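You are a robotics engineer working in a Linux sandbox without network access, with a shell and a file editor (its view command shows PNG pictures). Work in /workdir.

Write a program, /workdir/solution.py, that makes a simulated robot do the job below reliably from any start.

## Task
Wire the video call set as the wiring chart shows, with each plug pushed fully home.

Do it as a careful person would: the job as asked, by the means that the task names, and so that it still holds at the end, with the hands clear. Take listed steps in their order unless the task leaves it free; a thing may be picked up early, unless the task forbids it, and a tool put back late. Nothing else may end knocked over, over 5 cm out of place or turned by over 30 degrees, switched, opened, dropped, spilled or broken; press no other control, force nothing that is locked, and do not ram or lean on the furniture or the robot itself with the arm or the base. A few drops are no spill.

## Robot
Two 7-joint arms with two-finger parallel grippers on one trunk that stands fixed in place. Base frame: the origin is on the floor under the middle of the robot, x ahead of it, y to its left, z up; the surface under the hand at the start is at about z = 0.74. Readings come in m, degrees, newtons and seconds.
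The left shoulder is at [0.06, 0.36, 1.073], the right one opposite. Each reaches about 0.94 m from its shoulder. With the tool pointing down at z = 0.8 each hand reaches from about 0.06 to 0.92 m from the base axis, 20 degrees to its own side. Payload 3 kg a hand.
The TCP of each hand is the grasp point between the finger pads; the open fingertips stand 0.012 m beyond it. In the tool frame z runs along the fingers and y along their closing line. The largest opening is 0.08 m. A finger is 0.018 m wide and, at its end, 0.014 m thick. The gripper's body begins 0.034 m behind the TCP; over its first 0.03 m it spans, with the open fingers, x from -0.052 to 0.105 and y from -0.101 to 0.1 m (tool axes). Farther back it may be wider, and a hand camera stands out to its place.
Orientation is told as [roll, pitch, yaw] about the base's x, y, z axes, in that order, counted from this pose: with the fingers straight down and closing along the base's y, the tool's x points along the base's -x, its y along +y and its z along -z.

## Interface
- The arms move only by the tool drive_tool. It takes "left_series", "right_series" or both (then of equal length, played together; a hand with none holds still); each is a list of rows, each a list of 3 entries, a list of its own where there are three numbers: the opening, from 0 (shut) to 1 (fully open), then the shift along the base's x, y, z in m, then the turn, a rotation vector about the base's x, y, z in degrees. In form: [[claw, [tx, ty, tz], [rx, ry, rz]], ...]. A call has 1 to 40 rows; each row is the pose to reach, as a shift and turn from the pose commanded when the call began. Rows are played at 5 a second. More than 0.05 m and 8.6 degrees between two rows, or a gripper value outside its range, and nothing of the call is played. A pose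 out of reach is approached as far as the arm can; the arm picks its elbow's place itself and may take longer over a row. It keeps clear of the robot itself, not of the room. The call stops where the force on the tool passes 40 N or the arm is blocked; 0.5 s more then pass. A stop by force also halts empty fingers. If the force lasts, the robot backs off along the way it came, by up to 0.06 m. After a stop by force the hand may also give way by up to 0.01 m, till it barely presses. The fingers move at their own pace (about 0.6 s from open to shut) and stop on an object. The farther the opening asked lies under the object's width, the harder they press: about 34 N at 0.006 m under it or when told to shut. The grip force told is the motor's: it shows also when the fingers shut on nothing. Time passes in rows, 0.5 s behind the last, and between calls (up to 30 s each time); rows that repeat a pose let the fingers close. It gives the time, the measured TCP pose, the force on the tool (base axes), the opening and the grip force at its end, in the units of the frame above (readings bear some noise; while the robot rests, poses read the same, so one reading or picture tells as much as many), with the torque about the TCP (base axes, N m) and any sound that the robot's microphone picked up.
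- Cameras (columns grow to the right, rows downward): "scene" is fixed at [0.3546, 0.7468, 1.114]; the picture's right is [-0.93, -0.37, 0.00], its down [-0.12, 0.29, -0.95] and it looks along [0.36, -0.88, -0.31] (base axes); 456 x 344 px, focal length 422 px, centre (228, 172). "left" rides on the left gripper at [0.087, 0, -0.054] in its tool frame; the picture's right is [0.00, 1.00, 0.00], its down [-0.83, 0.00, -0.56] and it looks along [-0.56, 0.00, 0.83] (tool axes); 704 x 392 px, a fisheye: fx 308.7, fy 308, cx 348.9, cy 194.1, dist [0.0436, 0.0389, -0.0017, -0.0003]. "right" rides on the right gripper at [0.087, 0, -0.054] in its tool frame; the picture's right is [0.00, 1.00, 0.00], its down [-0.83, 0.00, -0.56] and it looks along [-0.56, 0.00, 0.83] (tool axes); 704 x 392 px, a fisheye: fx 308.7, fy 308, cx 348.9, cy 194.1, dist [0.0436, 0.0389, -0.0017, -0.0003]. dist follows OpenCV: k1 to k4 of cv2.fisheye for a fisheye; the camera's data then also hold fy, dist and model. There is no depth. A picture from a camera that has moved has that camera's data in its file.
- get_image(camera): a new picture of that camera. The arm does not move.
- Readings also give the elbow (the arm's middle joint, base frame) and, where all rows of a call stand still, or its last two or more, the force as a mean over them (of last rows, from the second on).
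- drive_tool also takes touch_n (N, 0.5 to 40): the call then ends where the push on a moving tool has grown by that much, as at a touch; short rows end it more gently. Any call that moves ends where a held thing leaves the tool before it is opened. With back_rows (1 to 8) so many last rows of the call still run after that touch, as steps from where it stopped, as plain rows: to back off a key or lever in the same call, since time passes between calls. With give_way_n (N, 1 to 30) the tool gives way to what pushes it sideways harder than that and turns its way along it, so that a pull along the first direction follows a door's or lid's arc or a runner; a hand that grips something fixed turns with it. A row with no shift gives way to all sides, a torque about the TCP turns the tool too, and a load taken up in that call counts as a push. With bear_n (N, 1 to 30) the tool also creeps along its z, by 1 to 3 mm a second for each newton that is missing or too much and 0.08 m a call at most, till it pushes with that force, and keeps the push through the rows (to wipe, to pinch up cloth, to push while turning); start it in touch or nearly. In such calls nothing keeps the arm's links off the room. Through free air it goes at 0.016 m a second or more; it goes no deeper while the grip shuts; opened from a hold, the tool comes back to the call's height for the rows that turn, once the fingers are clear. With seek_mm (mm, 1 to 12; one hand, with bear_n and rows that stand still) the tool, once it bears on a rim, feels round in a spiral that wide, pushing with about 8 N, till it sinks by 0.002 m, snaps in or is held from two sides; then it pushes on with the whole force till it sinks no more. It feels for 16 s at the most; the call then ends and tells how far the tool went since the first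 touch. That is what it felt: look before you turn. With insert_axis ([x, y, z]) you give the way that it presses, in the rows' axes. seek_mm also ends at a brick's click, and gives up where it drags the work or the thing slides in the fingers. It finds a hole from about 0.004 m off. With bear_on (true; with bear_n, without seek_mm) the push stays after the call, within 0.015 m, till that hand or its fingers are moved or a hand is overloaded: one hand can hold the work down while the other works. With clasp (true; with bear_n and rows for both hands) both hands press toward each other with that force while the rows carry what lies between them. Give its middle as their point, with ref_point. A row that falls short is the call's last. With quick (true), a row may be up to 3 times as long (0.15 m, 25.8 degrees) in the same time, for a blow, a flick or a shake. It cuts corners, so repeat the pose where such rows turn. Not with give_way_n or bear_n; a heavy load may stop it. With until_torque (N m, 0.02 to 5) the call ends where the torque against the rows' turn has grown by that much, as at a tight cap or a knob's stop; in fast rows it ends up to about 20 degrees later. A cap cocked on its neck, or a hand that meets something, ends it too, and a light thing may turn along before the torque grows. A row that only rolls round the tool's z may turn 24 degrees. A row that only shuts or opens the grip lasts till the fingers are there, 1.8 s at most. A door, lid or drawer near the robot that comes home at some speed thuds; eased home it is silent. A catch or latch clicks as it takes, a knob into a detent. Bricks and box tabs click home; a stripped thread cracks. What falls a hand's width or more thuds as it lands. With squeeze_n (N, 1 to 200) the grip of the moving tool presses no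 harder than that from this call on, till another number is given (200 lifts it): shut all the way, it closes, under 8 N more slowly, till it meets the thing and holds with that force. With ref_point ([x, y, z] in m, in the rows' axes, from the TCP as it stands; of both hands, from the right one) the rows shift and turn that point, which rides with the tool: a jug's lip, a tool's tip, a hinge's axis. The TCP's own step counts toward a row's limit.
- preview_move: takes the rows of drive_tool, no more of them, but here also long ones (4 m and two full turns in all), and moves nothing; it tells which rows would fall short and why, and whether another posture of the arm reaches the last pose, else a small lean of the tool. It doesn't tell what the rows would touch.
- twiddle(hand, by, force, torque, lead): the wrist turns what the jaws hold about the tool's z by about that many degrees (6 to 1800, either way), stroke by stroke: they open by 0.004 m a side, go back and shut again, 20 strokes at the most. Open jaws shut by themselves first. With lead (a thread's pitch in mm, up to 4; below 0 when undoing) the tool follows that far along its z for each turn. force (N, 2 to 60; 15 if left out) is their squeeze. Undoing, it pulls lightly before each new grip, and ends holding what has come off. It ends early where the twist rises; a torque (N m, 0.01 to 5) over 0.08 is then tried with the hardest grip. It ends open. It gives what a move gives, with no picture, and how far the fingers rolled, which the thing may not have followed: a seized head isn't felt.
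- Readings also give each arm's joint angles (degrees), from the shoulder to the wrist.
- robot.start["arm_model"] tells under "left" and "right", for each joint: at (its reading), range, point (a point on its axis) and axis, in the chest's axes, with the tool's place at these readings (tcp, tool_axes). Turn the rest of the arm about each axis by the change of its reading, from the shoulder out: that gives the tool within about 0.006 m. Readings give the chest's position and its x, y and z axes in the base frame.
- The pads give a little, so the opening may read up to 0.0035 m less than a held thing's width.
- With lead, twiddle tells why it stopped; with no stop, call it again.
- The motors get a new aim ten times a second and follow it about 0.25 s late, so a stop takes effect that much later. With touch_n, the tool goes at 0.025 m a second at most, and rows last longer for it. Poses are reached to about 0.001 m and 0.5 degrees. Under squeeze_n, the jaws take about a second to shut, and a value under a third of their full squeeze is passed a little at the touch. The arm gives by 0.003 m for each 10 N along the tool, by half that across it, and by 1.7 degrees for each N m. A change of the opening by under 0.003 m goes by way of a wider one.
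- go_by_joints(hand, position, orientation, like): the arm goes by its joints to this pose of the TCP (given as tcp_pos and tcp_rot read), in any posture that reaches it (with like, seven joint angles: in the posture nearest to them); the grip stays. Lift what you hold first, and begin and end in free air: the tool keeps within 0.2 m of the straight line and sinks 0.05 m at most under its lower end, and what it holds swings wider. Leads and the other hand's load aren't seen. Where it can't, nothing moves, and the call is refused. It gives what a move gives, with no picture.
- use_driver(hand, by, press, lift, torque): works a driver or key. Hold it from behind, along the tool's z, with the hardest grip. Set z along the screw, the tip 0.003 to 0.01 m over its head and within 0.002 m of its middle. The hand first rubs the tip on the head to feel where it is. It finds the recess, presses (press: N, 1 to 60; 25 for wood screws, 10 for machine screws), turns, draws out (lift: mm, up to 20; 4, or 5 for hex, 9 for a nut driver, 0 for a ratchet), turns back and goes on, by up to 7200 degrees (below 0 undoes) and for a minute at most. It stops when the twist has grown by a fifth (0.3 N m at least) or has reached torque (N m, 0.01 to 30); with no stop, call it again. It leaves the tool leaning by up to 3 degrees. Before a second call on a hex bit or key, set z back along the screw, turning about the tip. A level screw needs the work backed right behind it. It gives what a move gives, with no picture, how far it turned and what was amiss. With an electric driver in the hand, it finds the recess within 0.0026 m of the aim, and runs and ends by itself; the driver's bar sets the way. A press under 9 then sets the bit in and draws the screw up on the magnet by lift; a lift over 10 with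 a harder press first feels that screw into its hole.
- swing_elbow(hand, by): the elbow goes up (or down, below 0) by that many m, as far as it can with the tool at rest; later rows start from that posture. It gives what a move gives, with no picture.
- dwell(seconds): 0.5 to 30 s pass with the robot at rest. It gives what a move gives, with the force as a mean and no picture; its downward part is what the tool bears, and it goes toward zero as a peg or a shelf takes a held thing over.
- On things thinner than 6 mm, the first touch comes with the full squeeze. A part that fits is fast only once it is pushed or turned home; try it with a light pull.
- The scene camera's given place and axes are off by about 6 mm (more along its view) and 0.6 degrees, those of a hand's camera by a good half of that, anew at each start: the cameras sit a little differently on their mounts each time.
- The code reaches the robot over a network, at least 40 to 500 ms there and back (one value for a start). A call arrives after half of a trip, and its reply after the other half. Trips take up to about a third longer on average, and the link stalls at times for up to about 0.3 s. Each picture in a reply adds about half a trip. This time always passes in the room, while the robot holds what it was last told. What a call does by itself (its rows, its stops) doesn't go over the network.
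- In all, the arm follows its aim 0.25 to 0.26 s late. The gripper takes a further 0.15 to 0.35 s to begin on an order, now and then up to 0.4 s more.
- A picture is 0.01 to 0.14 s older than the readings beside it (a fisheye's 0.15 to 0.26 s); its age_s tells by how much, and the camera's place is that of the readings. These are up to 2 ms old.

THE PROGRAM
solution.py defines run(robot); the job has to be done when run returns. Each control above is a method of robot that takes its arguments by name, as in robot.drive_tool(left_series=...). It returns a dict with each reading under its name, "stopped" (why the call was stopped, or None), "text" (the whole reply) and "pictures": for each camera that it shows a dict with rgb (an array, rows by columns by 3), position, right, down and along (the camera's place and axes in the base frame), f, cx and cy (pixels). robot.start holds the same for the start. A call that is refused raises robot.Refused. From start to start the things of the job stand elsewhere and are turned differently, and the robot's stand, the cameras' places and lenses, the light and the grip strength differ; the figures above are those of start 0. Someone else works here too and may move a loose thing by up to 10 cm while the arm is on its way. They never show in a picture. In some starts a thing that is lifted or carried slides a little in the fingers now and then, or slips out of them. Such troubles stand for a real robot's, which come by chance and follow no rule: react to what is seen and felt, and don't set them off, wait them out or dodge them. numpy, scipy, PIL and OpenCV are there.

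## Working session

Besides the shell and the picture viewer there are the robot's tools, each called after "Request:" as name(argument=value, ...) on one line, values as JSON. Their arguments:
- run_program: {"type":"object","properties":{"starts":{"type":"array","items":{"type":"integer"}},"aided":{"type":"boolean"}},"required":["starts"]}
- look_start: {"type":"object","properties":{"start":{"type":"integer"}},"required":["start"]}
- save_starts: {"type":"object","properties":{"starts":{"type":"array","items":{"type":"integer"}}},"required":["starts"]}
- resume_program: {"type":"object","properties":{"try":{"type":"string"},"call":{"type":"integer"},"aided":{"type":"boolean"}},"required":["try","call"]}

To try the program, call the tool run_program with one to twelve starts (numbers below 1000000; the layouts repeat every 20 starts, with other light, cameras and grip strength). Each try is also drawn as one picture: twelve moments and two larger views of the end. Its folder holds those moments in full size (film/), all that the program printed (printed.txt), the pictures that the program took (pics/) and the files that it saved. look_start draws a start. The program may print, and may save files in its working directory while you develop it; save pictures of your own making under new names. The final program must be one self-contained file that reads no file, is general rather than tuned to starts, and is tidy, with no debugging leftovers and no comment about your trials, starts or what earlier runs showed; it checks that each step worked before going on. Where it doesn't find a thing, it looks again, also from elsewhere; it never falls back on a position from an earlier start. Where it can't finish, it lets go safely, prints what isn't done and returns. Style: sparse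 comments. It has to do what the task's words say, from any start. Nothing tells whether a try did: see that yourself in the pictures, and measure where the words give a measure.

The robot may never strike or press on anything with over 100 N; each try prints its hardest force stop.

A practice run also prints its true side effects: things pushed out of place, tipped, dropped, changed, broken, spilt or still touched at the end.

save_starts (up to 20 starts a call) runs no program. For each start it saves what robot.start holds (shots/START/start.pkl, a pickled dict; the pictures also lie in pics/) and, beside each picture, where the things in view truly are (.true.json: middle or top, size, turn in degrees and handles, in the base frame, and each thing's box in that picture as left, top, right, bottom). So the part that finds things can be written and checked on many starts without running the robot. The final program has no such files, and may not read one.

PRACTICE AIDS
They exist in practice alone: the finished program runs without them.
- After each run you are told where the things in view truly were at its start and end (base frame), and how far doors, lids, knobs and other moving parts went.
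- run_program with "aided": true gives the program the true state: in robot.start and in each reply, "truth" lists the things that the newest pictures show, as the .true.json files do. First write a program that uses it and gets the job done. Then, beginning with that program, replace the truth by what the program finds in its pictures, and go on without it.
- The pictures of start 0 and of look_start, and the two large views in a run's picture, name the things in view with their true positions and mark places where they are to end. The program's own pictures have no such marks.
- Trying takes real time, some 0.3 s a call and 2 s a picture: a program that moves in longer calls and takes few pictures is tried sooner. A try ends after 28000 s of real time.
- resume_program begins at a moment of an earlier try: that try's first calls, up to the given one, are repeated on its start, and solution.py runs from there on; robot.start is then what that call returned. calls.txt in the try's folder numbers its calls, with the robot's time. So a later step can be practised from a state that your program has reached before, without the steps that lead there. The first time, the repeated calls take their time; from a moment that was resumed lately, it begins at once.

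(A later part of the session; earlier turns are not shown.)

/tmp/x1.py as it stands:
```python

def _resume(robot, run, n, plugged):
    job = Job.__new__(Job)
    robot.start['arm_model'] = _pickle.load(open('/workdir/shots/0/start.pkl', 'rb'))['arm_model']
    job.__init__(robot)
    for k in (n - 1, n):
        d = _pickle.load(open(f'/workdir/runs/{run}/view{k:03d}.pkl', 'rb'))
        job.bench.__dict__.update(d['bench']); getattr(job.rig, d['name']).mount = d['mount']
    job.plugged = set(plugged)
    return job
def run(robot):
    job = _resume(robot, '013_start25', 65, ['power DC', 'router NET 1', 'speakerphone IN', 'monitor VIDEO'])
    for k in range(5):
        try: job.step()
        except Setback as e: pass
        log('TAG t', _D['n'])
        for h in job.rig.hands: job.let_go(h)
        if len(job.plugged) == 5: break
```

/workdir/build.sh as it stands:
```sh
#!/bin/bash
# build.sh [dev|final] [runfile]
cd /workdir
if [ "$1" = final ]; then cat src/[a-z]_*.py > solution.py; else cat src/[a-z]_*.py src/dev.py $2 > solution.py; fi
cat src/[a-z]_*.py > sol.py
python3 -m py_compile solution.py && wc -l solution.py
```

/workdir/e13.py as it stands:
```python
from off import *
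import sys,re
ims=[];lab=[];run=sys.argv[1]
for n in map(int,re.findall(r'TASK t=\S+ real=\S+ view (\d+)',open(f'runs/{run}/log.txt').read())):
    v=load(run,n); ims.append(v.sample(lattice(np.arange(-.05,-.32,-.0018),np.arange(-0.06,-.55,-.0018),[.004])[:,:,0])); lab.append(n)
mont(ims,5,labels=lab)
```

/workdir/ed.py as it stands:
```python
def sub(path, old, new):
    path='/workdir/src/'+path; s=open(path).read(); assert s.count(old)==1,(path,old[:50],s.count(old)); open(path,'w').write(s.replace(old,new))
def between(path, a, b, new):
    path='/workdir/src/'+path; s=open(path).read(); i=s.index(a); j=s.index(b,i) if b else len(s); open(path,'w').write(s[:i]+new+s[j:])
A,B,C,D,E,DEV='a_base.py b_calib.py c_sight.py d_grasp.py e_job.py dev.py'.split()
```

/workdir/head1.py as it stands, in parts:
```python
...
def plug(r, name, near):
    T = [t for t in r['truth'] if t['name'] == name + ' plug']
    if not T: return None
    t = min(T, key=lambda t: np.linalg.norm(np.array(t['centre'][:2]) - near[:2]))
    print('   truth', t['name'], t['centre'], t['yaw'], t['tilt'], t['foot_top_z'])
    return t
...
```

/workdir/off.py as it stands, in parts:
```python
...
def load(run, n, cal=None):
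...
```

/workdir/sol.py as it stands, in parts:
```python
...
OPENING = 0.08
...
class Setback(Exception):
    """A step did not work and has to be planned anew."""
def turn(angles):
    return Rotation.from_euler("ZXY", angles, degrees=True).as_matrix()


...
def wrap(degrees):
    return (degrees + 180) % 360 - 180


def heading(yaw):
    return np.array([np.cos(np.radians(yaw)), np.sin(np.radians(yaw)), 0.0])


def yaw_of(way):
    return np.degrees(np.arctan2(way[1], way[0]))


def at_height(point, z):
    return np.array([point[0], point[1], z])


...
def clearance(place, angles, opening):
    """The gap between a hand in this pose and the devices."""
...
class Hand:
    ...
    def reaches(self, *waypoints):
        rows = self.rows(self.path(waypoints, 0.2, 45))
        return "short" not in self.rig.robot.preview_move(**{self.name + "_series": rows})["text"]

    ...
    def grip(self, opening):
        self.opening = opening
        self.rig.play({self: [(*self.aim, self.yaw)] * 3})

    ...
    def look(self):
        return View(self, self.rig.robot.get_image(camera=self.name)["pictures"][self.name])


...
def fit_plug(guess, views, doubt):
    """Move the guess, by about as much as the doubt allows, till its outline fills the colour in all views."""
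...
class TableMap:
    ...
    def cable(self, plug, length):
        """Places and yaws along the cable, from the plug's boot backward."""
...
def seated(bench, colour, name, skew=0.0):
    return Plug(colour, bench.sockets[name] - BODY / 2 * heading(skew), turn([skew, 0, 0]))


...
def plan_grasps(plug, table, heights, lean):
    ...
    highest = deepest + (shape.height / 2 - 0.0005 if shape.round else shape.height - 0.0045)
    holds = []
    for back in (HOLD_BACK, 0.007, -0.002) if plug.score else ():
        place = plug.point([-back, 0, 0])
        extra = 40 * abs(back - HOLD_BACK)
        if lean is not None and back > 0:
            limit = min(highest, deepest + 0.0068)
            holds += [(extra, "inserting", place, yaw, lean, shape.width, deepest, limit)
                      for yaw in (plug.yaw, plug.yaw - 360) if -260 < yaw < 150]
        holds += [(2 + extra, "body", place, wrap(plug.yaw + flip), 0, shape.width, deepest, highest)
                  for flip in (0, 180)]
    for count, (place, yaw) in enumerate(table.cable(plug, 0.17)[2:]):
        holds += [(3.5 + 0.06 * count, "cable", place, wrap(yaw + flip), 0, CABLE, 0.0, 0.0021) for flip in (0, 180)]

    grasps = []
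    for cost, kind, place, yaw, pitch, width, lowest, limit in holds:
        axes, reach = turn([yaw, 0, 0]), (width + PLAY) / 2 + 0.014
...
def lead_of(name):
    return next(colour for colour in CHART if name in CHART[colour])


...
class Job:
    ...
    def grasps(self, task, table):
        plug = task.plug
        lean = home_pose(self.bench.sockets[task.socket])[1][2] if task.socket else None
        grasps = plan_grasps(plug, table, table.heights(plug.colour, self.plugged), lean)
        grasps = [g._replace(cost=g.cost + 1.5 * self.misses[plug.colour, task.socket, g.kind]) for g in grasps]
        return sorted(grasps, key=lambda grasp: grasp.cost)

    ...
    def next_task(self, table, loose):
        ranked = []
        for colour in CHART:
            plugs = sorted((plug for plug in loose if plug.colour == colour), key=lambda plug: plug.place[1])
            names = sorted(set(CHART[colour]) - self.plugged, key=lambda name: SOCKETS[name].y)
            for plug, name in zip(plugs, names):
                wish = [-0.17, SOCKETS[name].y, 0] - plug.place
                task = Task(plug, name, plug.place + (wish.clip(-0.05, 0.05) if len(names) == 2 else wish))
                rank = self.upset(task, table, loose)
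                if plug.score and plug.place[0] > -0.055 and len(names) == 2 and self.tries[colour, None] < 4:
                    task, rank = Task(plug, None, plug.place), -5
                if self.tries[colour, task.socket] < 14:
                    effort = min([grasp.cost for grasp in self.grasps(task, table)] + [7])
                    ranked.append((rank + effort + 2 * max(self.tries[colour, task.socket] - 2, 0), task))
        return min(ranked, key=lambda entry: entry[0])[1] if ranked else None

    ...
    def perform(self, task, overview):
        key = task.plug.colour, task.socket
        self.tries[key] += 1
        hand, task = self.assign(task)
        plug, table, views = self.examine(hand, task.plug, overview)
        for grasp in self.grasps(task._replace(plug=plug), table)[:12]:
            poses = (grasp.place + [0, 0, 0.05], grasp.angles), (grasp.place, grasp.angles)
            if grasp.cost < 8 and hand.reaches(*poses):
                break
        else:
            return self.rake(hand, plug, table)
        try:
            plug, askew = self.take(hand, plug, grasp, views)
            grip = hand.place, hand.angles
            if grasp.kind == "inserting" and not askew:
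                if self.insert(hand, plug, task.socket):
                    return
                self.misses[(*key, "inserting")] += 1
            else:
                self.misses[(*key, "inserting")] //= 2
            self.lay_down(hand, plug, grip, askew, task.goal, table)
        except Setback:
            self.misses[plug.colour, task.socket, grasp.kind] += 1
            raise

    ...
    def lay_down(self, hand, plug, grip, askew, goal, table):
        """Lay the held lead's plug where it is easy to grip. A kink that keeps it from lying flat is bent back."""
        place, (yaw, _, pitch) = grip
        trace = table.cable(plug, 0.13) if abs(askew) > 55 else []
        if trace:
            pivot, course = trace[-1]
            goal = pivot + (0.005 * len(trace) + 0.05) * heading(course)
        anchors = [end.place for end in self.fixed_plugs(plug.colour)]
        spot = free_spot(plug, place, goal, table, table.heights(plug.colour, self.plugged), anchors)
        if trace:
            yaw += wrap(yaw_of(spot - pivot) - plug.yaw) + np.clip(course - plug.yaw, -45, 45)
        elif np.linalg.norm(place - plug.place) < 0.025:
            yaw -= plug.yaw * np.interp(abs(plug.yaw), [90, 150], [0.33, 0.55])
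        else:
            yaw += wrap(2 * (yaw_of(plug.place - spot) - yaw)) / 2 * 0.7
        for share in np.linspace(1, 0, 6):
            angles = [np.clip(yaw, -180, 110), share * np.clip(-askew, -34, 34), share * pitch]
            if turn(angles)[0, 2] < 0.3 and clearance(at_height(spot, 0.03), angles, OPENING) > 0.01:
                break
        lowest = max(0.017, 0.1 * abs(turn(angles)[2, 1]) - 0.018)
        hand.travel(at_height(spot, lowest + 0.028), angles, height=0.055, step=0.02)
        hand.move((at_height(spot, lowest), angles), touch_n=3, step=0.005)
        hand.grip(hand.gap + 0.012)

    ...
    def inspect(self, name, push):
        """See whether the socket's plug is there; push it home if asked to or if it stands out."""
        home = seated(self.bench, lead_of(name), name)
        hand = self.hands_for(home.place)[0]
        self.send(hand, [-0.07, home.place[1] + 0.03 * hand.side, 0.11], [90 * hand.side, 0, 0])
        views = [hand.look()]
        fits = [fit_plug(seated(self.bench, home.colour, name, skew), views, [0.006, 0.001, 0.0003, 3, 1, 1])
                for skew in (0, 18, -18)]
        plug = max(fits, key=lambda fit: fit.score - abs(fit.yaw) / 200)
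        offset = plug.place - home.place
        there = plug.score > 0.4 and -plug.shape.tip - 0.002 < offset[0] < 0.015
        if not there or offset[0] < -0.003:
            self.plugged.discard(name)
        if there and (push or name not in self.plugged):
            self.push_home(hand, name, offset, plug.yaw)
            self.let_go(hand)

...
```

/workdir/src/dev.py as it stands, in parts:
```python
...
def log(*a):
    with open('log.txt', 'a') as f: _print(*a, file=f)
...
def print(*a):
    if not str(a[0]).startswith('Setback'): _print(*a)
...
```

View /workdir/v/a.png

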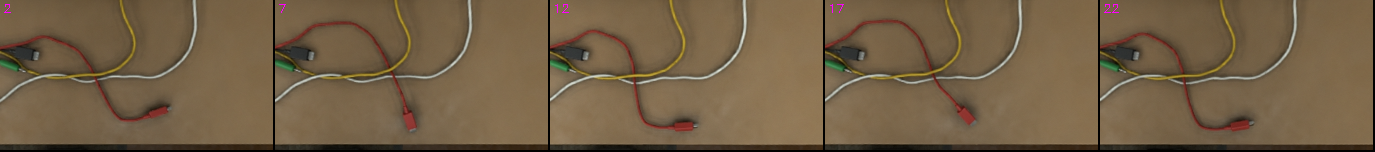

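```bash
cd /workdir && grep -E "reaches|NOTOK|^TASK|^GRASP" runs/019_start25/log.txt | cut -c1-200 | head -24; grep -h "^GRASP.*inserting" runs/013_*/log.txt | python3 -c "
import sys,re
for h in ('left','right'): pass
L=[(l.split()[1],float(re.findall(r'\[(.*?)\]',l)[1].split()[0])) for l in sys.stdin]
for h in ('left','right'): print(h,sorted(int(y) for k,y in L if k==h and abs(y)>105))"
```

```text
TASK t=549.8 real=8 view 2 camera USB red [-0.25  -0.344  0.006] yaw -68 pitch 0.0 sc 0.81
  . reaches True
  . reaches True
GRASP right inserting cost 0.54 [-0.2509 -0.3394  0.0178] [-70.   0. -18.]
  . 582.8 r [-0.2505 -0.2968  0.056 ] [-174.9  -26.1  -14.5] err [-0.5 -3.8  0.3] F [-0.1, 0.1, -1.4] gap 0.0113 J [ 64  80 -79 118  88 105 118]  NOTOK  {'right hand out of reach, approached as far as
  . 583.9 r [-0.2506 -0.2956  0.0563] [-174.2  -24.9  -14.2] err [-0.1  1.2  6.3] F [0.3, -0.2, 0.1] gap 0.0113 J [ 65  81 -79 119  87 104 119]  NOTOK  {'right hand out of reach, approached as far as 
  . 585.6 r [-0.2511 -0.2958  0.0554] [-174.3  -24.9  -14.2] err [-0.6  1.  38.4] F [0.4, 0.4, -0.1] gap 0.0113 J [ 66  85 -81 119  90 108 118] {'touch_n': 3} NOTOK  {'right hand out of reach, approac
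  . 588.7 r [-0.2499 -0.2926  0.073 ] [-173.7  -24.6  -13.9] err [  0.7   2.2 -12. ] F [-0.4, -0.5, -1.0] gap 0.0194 J [ 66  80 -81 119  86 105 119]  NOTOK  {'right hand out of reach, approached as fa
TASK t=602.9 real=77 view 7 camera USB red [-0.265 -0.302  0.006] yaw -165 pitch 0.0 sc 0.96
  . reaches True
  . reaches True
GRASP right body cost 2.12 [-0.26   -0.2996  0.0165] [19.  0.  0.]
  . 633.6 r [-0.2423 -0.2544  0.0178] [107.1  -0.2   0.1] err [0.2 1.1 0.8] F [0.1, -0.3, 0.3] gap 0.0163 J [  0  29   6 135 -10  16 -93] {'touch_n': 3} NOTOK stopped in row 7 (right hand): the force 
TASK t=643.8 real=135 view 12 camera USB red [-0.277  -0.3005  0.006 ] yaw -90 pitch 0.0 sc 0.96
  . reaches True
  . reaches True
GRASP right inserting cost 0.54 [-0.2747 -0.2961  0.0179] [-86.   0. -18.]
  . 676.9 r [-0.244  -0.2575  0.0563] [-168.8  -24.   -14.8] err [-1.5 -2.   0.6] F [0.1, 0.0, -0.2] gap 0.0114 J [ 69  83 -80 116  88 106 119]  NOTOK  {'right hand out of reach, approached as far as 
  . 677.9 r [-0.2443 -0.2578  0.0563] [-168.6  -23.6  -14.4] err [-0.3 -0.3  6.3] F [-0.7, 0.4, 0.2] gap 0.0114 J [ 70  86 -82 117  90 108 119]  NOTOK  {'right hand out of reach, approached as far as 
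  . 678.9 r [-0.2443 -0.2578  0.0552] [-168.6  -23.6  -14.4] err [-0.3 -0.3 38.2] F [-0.1, -0.1, -0.8] gap 0.0114 J [ 70  86 -82 117  90 108 119] {'touch_n': 3} NOTOK  {'right hand out of reach, appro
TASK t=696.3 real=211 view 17 camera USB red [-0.256  -0.3125  0.006 ] yaw -142 pitch 0.0 sc 0.96
  . reaches True
  . reaches True
GRASP right body cost 2.12 [-0.2521 -0.3093  0.016 ] [42.  0.  0.]
left [-240, -177, -112, 128]
right [106, 107, 109, 111, 128, 143]
```

```bash
cd /workdir && python3 - <<'EOF'
import glob,re,numpy as np
from collections import defaultdict
D=defaultdict(list)
for f in glob.glob('runs/013_*/log.txt'):
    for l in open(f):
        m=re.search(r'\. (\S+) (\w) \[(.*?)\] \[(.*?)\] err .* J \[(.*?)\]',l)
        if m:
            a=[float(x) for x in m[4].split()]; D[m[2],int(round(a[0]/40))*40].append([int(x) for x in m[5].split()])
for k in sorted(D): print(k,len(D[k]),np.median(D[k],0).astype(int), np.array(D[k])[:,6].min(), np.array(D[k])[:,6].max())
import pickle
s=pickle.load(open('shots/0/start.pkl','rb'))['arm_model']
print(s['left']['range'],s['right']['range'])
EOF
grep -c "reaches False" runs/013_*/log.txt | tr '\n' ' '
```

```text
('l', -240) 4 [   7   59   34   79  -40   64 -188] -188 -188
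('l', -160) 10 [  -2   44   34  110  -24   50 -117] -126 -107
('l', -120) 16 [ -5  52  42 102 -38  39 -54] -98 -34
('l', -80) 109 [  0  38  26 123 -25  28 -38] -132 -2
('l', -40) 33 [  9  35  -2 116 -42  16  13] -39 79
('l', 0) 1759 [  2  36   7 107  -8  33  15] -35 117
('l', 40) 52 [ 14  32  -5 126 -18  19  78] 24 118
('l', 80) 265 [ 16  34 -13 118   4  30  97] 42 119
('l', 120) 13 [ 67  45 -44 108  32  46 113] 102 116
('r', -120) 4 [  5  38 -15 115  -5  28 100] 99 100
('r', -80) 464 [ 30  35 -20 114   7  32  96] 44 120
('r', -40) 274 [ 38  33 -21 131   6  26  57] -66 119
('r', 0) 2279 [ 17  39  -5 106   0  30  16] -33 120
('r', 40) 183 [ 10  39   6 108  -6  32 -24] -61 64
('r', 80) 173 [ 12  40  16 116  -7  21 -50] -89 20
('r', 120) 38 [ -4  44  30 115  -6  29 -80] -94 -74
('r', 160) 4 [  20   42   20  107   -4   35 -104] -104 -104
[[-164.0, 164.0], [-99.0, 99.0], [-164.0, 164.0], [6.0, 174.0], [-164.0, 164.0], [-33.0, 179.0], [-209.0, 119.0]] [[-164.0, 164.0], [-99.0, 99.0], [-164.0, 164.0], [6.0, 174.0], [-164.0, 164.0], [-33.0, 179.0], [-209.0, 119.0]]
runs/013_start21/log.txt:0 runs/013_start23/log.txt:0 runs/013_start25/log.txt:8 runs/013_start26/log.txt:1 runs/013_start27/log.txt:0 runs/013_start28/log.txt:0 runs/013_start30/log.txt:4 runs/013_start32/log.txt:0 runs/013_start35/log.txt:17 runs/013_start37/log.txt:0 runs/013_start38/log.txt:0 runs/013_start39/log.txt:0 
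```

```bash
cd /workdir && cat > _p.py <<'EOF'
from ed import *
sub(D, "for yaw in (plug.yaw, plug.yaw - 360) if -260 < yaw < 150]", "for yaw in (plug.yaw - 360, plug.yaw, plug.yaw + 360) if abs(yaw) < 255]")
sub(E, """        for grasp in self.grasps(task._replace(plug=plug), table)[:12]:
""", """        grasps = [grasp for grasp in self.grasps(task._replace(plug=plug), table) if hand.side * grasp.angles[0] < 140]
        for grasp in grasps[:12]:
""")
sub(E, "yaw -= plug.yaw * np.interp(abs(plug.yaw), [90, 150], [0.33, 0.55])", "yaw -= np.clip(plug.yaw / 3, -30, 30)")
sub(E, "trace = table.cable(plug, 0.13) if abs(askew) > 55 else []", "trace = table.cable(plug, 0.13) if askew else []")
sub(E, "np.clip(course - plug.yaw, -45, 45)", "np.clip(course - plug.yaw, -30, 30)")
sub(E, """        for share in np.linspace(1, 0, 6):
            angles = [np.clip(yaw, -180, 110), share * np.clip(-askew, -34, 34), share * pitch]
            if turn(angles)[0, 2] < 0.3 and clearance(at_height(spot, 0.03), angles, OPENING) > 0.01:
                break
""", """        for swing, share in product((1, 0.7, 0.4, 0), (1, 0.7, 0.4, 0)):
            angles = [grip[1][0] + swing * (yaw - grip[1][0]), share * np.clip(-askew, -28, 28), pitch]
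            pose = at_height(spot, 0.03), angles
            upright = turn(angles)[0, 2] < 0.33 and hand.side * angles[0] < 150
            if upright and clearance(*pose, OPENING) > 0.01 and hand.reaches(pose):
                break
""")
EOF
python3 _p.py; ./build.sh dev /tmp/x1.py
```

```text
1408 solution.py
```

Request:
resume_program(try="013_start25", call=272, aided=true)

```text
start 25: the program ran to its end; ended at 783 s after 125 calls; force stops 0; side effects: none; picture: runs/020_start25/film.png
truly, at the start (base frame, m): black lead middle [0.71, 0.012, 0.743]; black plug middle [0.768, -0.231, 0.75], turned -144.0 degrees; black plug middle [0.702, 0.27, 0.746], turned 9.0 degrees; green lead middle [0.729, 0.161, 0.743]; green plug middle [0.754, -0.102, 0.746], turned -175.0 degrees; green plug middle [0.706, 0.424, 0.746], turned 5.0 degrees; red lead middle [0.737, -0.167, 0.745]; red plug middle [0.663, 0.078, 0.746], turned 25.0 degrees; red plug middle [0.752, -0.423, 0.746], turned -174.0 degrees; yellow lead middle [0.699, -0.229, 0.744]; yellow plug middle [0.76, 0.027, 0.747], turned -17.0 degrees; yellow plug middle [0.638, -0.485, 0.746], turned 167.0 degrees; white lead middle [0.526, -0.109, 0.743]; white plug middle [0.52, 0.152, 0.746], turned 1.0 degrees; white plug middle [0.531, -0.371, 0.746], turned -179.0 degrees
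truly, at the end (base frame, m): black lead middle [0.681, 0.112, 0.749]; black plug middle [0.653, -0.146, 0.746], turned 169.0 degrees; black plug middle [0.78, 0.315, 0.766], turned -89.0 degrees; green lead middle [0.678, 0.103, 0.749]; green plug middle [0.629, -0.123, 0.747], turned 158.0 degrees; green plug middle [0.783, 0.197, 0.766], turned -90.0 degrees; red lead middle [0.647, -0.141, 0.746]; red plug middle [0.621, 0.061, 0.746], turned 11.0 degrees; red plug middle [0.503, -0.207, 0.75], turned 122.0 degrees; yellow lead middle [0.652, -0.209, 0.75]; yellow plug middle [0.655, 0.032, 0.747], turned 1.0 degrees; yellow plug middle [0.782, -0.319, 0.766], turned -90.0 degrees; white lead middle [0.636, -0.296, 0.748]; white plug middle [0.565, -0.062, 0.747], turned 38.0 degrees; white plug middle [0.781, -0.445, 0.766], turned -91.0 degrees
```

```bash
cd /workdir && python3 story.py 020_start25; grep -E "reaches F|^GRASP" runs/020_start25/log.txt | cut -c1-200 | uniq -c| head -24
```

```text
== 020_start25
2 cam red -250,-344 y-68 s0.81 |r inse 0.5 g-5.7 roll 79 79
7 cam red -256,-302 y-120 s0.92 |r inse 0.7 g-5.7 roll 71 71
12 cam red -259,-282 y-120 s0.90 |r inse 0.7 g-5.5 roll 72 72
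17 cam red -254,-236 y-128 s0.84 |r inse 0.7 g-5.8 roll 74 74
22 cam red -264,-198 y-128 s0.80 |r inse 0.8 g-5.7 roll 78 78
      1 GRASP right inserting cost 0.54 [-0.2498 -0.3385  0.015 ] [-70.   0. -18.]
      1 GRASP right inserting cost 0.70 [-0.2518 -0.2977  0.0177] [-120.    0.  -18.]
      1 GRASP right inserting cost 0.70 [-0.2557 -0.2776  0.0167] [-120.    0.  -18.]
      1 GRASP right inserting cost 0.74 [-0.2502 -0.2329  0.017 ] [-125.    0.  -18.]
      1 GRASP right inserting cost 0.81 [-0.2583 -0.1964  0.015 ] [-132.    0.  -18.]
```

```bash
cd /workdir && cat > _p.py <<'EOF'
from ed import *
sub(E, """        trace = table.cable(plug, 0.13) if askew else []
        if trace:
            pivot, course = trace[-1]
            goal = pivot + (0.005 * len(trace) + 0.05) * heading(course)
""", """        trace = table.cable(plug, 0.35) if askew else []
        if trace:
            pivot = trace[-1][0]
            goal = pivot + (0.005 * len(trace) + 0.07) * heading(yaw_of(plug.place - pivot))
""")
sub(E, "np.clip(course - plug.yaw, -30, 30)", "np.clip(trace[:22][-1][1] - plug.yaw, -30, 30)")
EOF
python3 _p.py; ./build.sh dev /tmp/x1.py
```

```text
1408 solution.py
```

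Request:
resume_program(try="013_start25", call=272, aided=true)

```text
start 25: the program ran to its end; ended at 799 s after 126 calls; force stops 0; side effects: none; picture: runs/021_start25/film.png
truly, at the start (base frame, m): black lead middle [0.71, 0.012, 0.743]; black plug middle [0.768, -0.231, 0.75], turned -144.0 degrees; black plug middle [0.702, 0.27, 0.746], turned 9.0 degrees; green lead middle [0.729, 0.161, 0.743]; green plug middle [0.754, -0.102, 0.746], turned -175.0 degrees; green plug middle [0.706, 0.424, 0.746], turned 5.0 degrees; red lead middle [0.737, -0.167, 0.745]; red plug middle [0.663, 0.078, 0.746], turned 25.0 degrees; red plug middle [0.752, -0.423, 0.746], turned -174.0 degrees; yellow lead middle [0.699, -0.229, 0.744]; yellow plug middle [0.76, 0.027, 0.747], turned -17.0 degrees; yellow plug middle [0.638, -0.485, 0.746], turned 167.0 degrees; white lead middle [0.526, -0.109, 0.743]; white plug middle [0.52, 0.152, 0.746], turned 1.0 degrees; white plug middle [0.531, -0.371, 0.746], turned -179.0 degrees
truly, at the end (base frame, m): black lead middle [0.68, 0.107, 0.749]; black plug middle [0.629, -0.147, 0.747], turned 162.0 degrees; black plug middle [0.78, 0.314, 0.766], turned -88.0 degrees; green lead middle [0.67, 0.082, 0.749]; green plug middle [0.597, -0.146, 0.748], turned 136.0 degrees; green plug middle [0.783, 0.197, 0.766], turned -90.0 degrees; red lead middle [0.622, -0.33, 0.746]; red plug middle [0.629, -0.077, 0.747], turned 18.0 degrees; red plug middle [0.557, -0.575, 0.75], turned -179.0 degrees; yellow lead middle [0.639, -0.215, 0.75]; yellow plug middle [0.658, 0.018, 0.747], turned -7.0 degrees; yellow plug middle [0.782, -0.319, 0.766], turned -90.0 degrees; white lead middle [0.62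, -0.31, 0.748]; white plug middle [0.546, -0.071, 0.747], turned 23.0 degrees; white plug middle [0.781, -0.445, 0.766], turned -91.0 degrees
```

```bash
cd /workdir && python3 story.py 021_start25; grep -E "reaches F|^GRASP" runs/021_start25/log.txt | cut -c1-200 | uniq -c| head -24; python3 e13.py 021_start25
```

```text
== 021_start25
2 cam red -250,-344 y-68 s0.82 |r inse 0.5 g-5.7 roll 79 79
7 cam red -252,-436 y-105 s0.88 |r inse 0.5 g-5.7 roll 77 77
12 cam red -253,-498 y-90 s0.84 |r inse 0.5 g-5.8 roll 79 80
17 cam red -247,-538 y-90 s0.95 |r inse 0.5 g-5.5 roll 76 75
22 cam red -194,-545 y-83 s0.91 |r inse 0.5 g-5.7 roll 75 75
      1 GRASP right inserting cost 0.54 [-0.25   -0.3388  0.0156] [-70.   0. -18.]
      1 GRASP right inserting cost 0.54 [-0.2484 -0.4288  0.0166] [-100.    0.  -18.]
      1 GRASP right inserting cost 0.54 [-0.2508 -0.4902  0.0161] [-82.   0. -18.]
      1 GRASP right inserting cost 0.54 [-0.2458 -0.5281  0.0168] [-89.   0. -18.]
      1 GRASP right inserting cost 0.54 [-0.1946 -0.536   0.017 ] [-83.   0. -18.]
```

View /workdir/v/a.png

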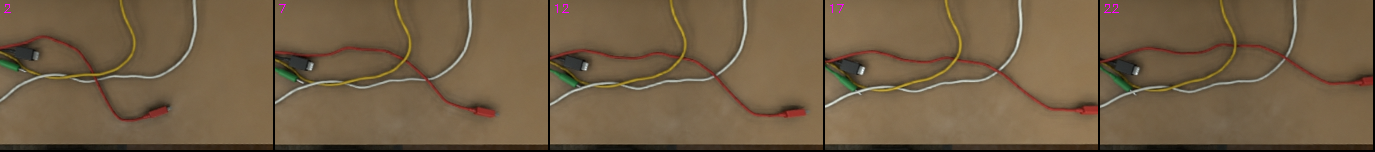

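```bash
cd /workdir && cat > _p.py <<'EOF'
from ed import *
between(E, "        trace = table.cable(plug, 0.35) if askew else []", "        anchors = [end", """        trace = table.cable(plug, 0.13) if askew else []
        if trace:
            pivot, course = trace[-1]
            against = np.sign(course - plug.yaw)
            goal = pivot + 0.75 * turn([15 * against, 0, 0]) @ (plug.place - pivot)
""")
sub(E, "yaw += wrap(yaw_of(spot - pivot) - plug.yaw) + np.clip(trace[:22][-1][1] - plug.yaw, -30, 30)", "yaw += wrap(yaw_of(spot - pivot) - plug.yaw) + against * abs(askew) / 2")
sub(E, """        for grasp in grasps[:12]:
""", """        for grasp in sorted(grasps, key=lambda grasp: grasp.cost + abs(hand.side * grasp.angles[0] + 50) / 400)[:12]:
""")
sub(E, """            else:
                self.misses[(*key, "inserting")] //= 2
""", """            elif grasp.kind == "inserting":
                self.misses[(*key, "inserting")] += 1.9 * (abs(askew) > 55)
            else:
                self.misses[(*key, "inserting")] //= 2
""")
EOF
python3 _p.py; ./build.sh dev /tmp/x1.py
```

```text
1411 solution.py
```

Request:
resume_program(try="013_start25", call=272, aided=true)

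```text
start 25: the program ran to its end; ended at 687 s after 71 calls; force stops 0; side effects: none; picture: runs/022_start25/film.png
truly, at the start (base frame, m): black lead middle [0.71, 0.012, 0.743]; black plug middle [0.768, -0.231, 0.75], turned -144.0 degrees; black plug middle [0.702, 0.27, 0.746], turned 9.0 degrees; green lead middle [0.729, 0.161, 0.743]; green plug middle [0.754, -0.102, 0.746], turned -175.0 degrees; green plug middle [0.706, 0.424, 0.746], turned 5.0 degrees; red lead middle [0.737, -0.167, 0.745]; red plug middle [0.663, 0.078, 0.746], turned 25.0 degrees; red plug middle [0.752, -0.423, 0.746], turned -174.0 degrees; yellow lead middle [0.699, -0.229, 0.744]; yellow plug middle [0.76, 0.027, 0.747], turned -17.0 degrees; yellow plug middle [0.638, -0.485, 0.746], turned 167.0 degrees; white lead middle [0.526, -0.109, 0.743]; white plug middle [0.52, 0.152, 0.746], turned 1.0 degrees; white plug middle [0.531, -0.371, 0.746], turned -179.0 degrees
truly, at the end (base frame, m): black lead middle [0.681, 0.112, 0.749]; black plug middle [0.653, -0.146, 0.746], turned 169.0 degrees; black plug middle [0.78, 0.315, 0.766], turned -89.0 degrees; green lead middle [0.678, 0.104, 0.748]; green plug middle [0.626, -0.122, 0.746], turned 154.0 degrees; green plug middle [0.783, 0.197, 0.766], turned -90.0 degrees; red lead middle [0.686, -0.158, 0.753]; red plug middle [0.63, 0.063, 0.751], turned 11.0 degrees; red plug middle [0.78, -0.235, 0.768], turned -90.0 degrees; yellow lead middle [0.662, -0.203, 0.751]; yellow plug middle [0.655, 0.032, 0.747], turned 1.0 degrees; yellow plug middle [0.782, -0.319, 0.766], turned -90.0 degrees; white lead middle [0.635, -0.301, 0.748]; white plug middle [0.556, -0.072, 0.747], turned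 37.0 degrees; white plug middle [0.781, -0.445, 0.766], turned -91.0 degrees; wiring chart middle [1.022, -0.109, 0.896], turned -85.0 degrees
```

```bash
cd /workdir && python3 story.py 022_start25; grep -E "reaches F|^GRASP|'touch_n': 3" runs/022_start25/log.txt | cut -c1-80 | uniq -c| head -24; python3 e13.py 022_start25
```

```text
== 022_start25
2 cam red -250,-344 y-68 s0.81 |r inse 0.5 g-5.5 roll 79 80
7 cam red -256,-300 y-120 s0.91 |r body 2.1 g-5.7 roll 71 -71
12 cam red -259,-250 y172 s0.97 |r inse 1.1 g-0.6 IN
      1 GRASP right inserting cost 0.54 [-0.2498 -0.3386  0.015 ] [-70.   0. -18.]
      1   . 582.1 r [-0.2502 -0.2942  0.0164] [-142.9    0.   -17.7] err [-0.2 -1.2 -0.6
      1 GRASP right body cost 2.12 [-0.2527 -0.2961  0.0157] [59.  0.  0.]
      1   . 628.1 r [-0.2424 -0.2562  0.0295] [-23.   27.8  -0.2] err [ 0.1 -0.7  0.6] F
      1 GRASP right inserting cost 1.13 [-0.2542 -0.2489  0.0176] [171.   0. -18.]
```

View /workdir/v/a.png

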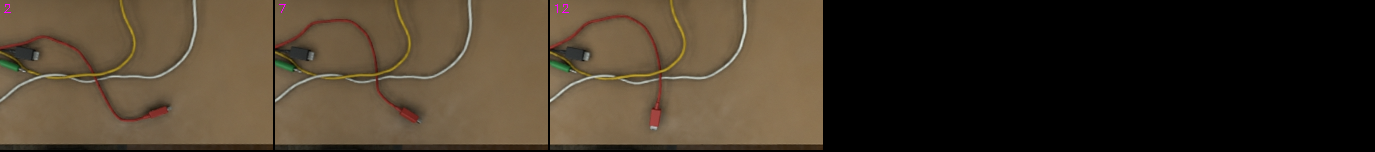

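```bash
cd /workdir; cat > _p.py <<'EOF'
from ed import *
between(E, "        views = [hand.look()]\n        fits = [", "        if not there or offset", """        views = [hand.look()]
        for skew in (0, 18, -18):
            plug = fit_plug(seated(self.bench, home.colour, name, skew), views, [0.006, 0.001, 0.0003, 3, 1, 1])
            offset = plug.place - home.place
            if there := plug.score > (0.6 if skew else 0.4) and -plug.shape.tip - 0.002 < offset[0] < 0.015:
                break
""")
sub(E, "self.tries[colour, task.socket] < 14", "self.tries[colour, task.socket] < 20")
EOF
python3 _p.py; ./build.sh dev; cat > e14.py <<'EOF'
from off import *
import re,sys
from collections import defaultdict
S=defaultdict(list)
for f in sorted(glob.glob(f'runs/{sys.argv[1]}_*/log.txt')):
    run=f.split('/')[1]; last=None
    for l in open(f):
        if l.startswith('  fit'): last=l
        m=re.match(r'INSPECTED (.*) (True|False)',l)
        if m and last:
            n=int(re.search(r'\[(\d+)\]',last)[1]); sc=float(re.search(r'sc (\S+)',last)[1]); dx=float(re.search(r'moved \[\s*(\S+)',last)[1]); yaw=float(re.search(r'yaw (\S+)',last)[1])
            if m[2]=='True': S[m[1]].append((sc,dx,yaw))
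            else:
                v=load(run,n); c=lead_of(m[1]); home=seated(v.bench,c,m[1]); o=[]
                for skew in (0,18,-18):
                    p=fit_plug(seated(v.bench,c,m[1],skew),[v],[0.006, 0.001, 0.0003, 3, 1, 1]); o.append(f'{p.score:.2f}/{(p.place-home.place)[0]*1e3:.0f}/{p.yaw:.0f}')
                print(run,m[1],*o)
for k,a in S.items(): a=np.array(a); print(k,len(a),a.min(0),a.max(0))
EOF
python3 e14.py 013
```

```text
1393 solution.py
013_start21 camera USB -0.87/27/-2 -0.96/25/15 -0.80/28/-22
013_start23 camera USB 0.16/-10/8 0.50/-11/33 -0.12/5/-9
013_start23 speakerphone IN 0.32/14/-19 -0.19/24/6 0.90/4/-30
013_start26 camera USB -0.24/5/3 0.06/5/23 -0.40/8/-18
013_start27 camera USB -0.28/-20/-2 -0.98/26/17 -0.24/-19/-19
013_start30 camera USB -0.89/28/-3 -0.03/-27/23 -0.80/31/-21
013_start30 hub VIDEO -0.74/26/2 -0.66/29/21 -0.81/24/-17
013_start30 monitor VIDEO 0.89/20/-3 0.94/1/16 0.96/20/-12
013_start32 camera USB -0.19/4/3 0.05/3/24 -0.42/7/-15
013_start35 camera USB -0.12/6/5 0.04/4/23 -0.34/8/-13
013_start37 camera USB -0.32/-17/3 0.42/-17/32 -0.79/31/-21
013_start37 camera USB -0.28/-8/4 0.17/-15/26 -0.74/6/-9
013_start38 camera USB -0.28/-19/-2 -0.58/-18/15 -0.28/-20/-17
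013_start39 camera USB -0.42/-17/-3 -0.96/26/16 -0.24/-17/-20
power DC 24 [ 0.95 -3.5  -4.  ] [0.97 1.3  1.  ]
router NET 1 25 [ 0.84 -2.   -2.  ] [0.96 0.7  6.  ]
speakerphone IN 23 [ 0.91 -0.7  -2.  ] [0.94 0.9  1.  ]
monitor VIDEO 23 [ 0.93  1.6  -3.  ] [0.95 7.2  2.  ]
camera USB 13 [  0.94  -2.3  -14.  ] [0.97 1.3  9.  ]
hub DC 14 [ 0.91  0.2  -1.  ] [0.97 2.6  1.  ]
hub NET 15 [ 0.92 -2.5  -4.  ] [0.96 0.4  1.  ]
hub USB 2 15 [  0.9  -2.3 -15. ] [0.95 0.8  7.  ]
hub SOUND 15 [ 0.9 -0.8 -1. ] [0.94 1.3  1.  ]
hub VIDEO 13 [ 0.88 -0.4  -1.  ] [ 0.94  1.6  10.  ]
```

```bash
cd /workdir && cat > _p.py <<'EOF'
from ed import *
sub(E, "plug.score > (0.6 if skew else 0.4)", "plug.score > 0.65")
sub(E, "if there and (push or name not in self.plugged):", "if there and (push or name not in self.plugged or abs(plug.yaw) > 8):")
sub(E, """            self.plugged.discard(name)
            raise Setback(f"no plug was felt at {name}")
""", """            self.plugged.discard(name)
            return
""")
EOF
python3 _p.py; ./build.sh dev; timeout 550 python3 mock.py 8 2>&1 | tail -2; grep -A12 CRASH /tmp/mock/log.txt | head -30
```

```text
1393 solution.py
All five leads are wired as the chart shows.
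```

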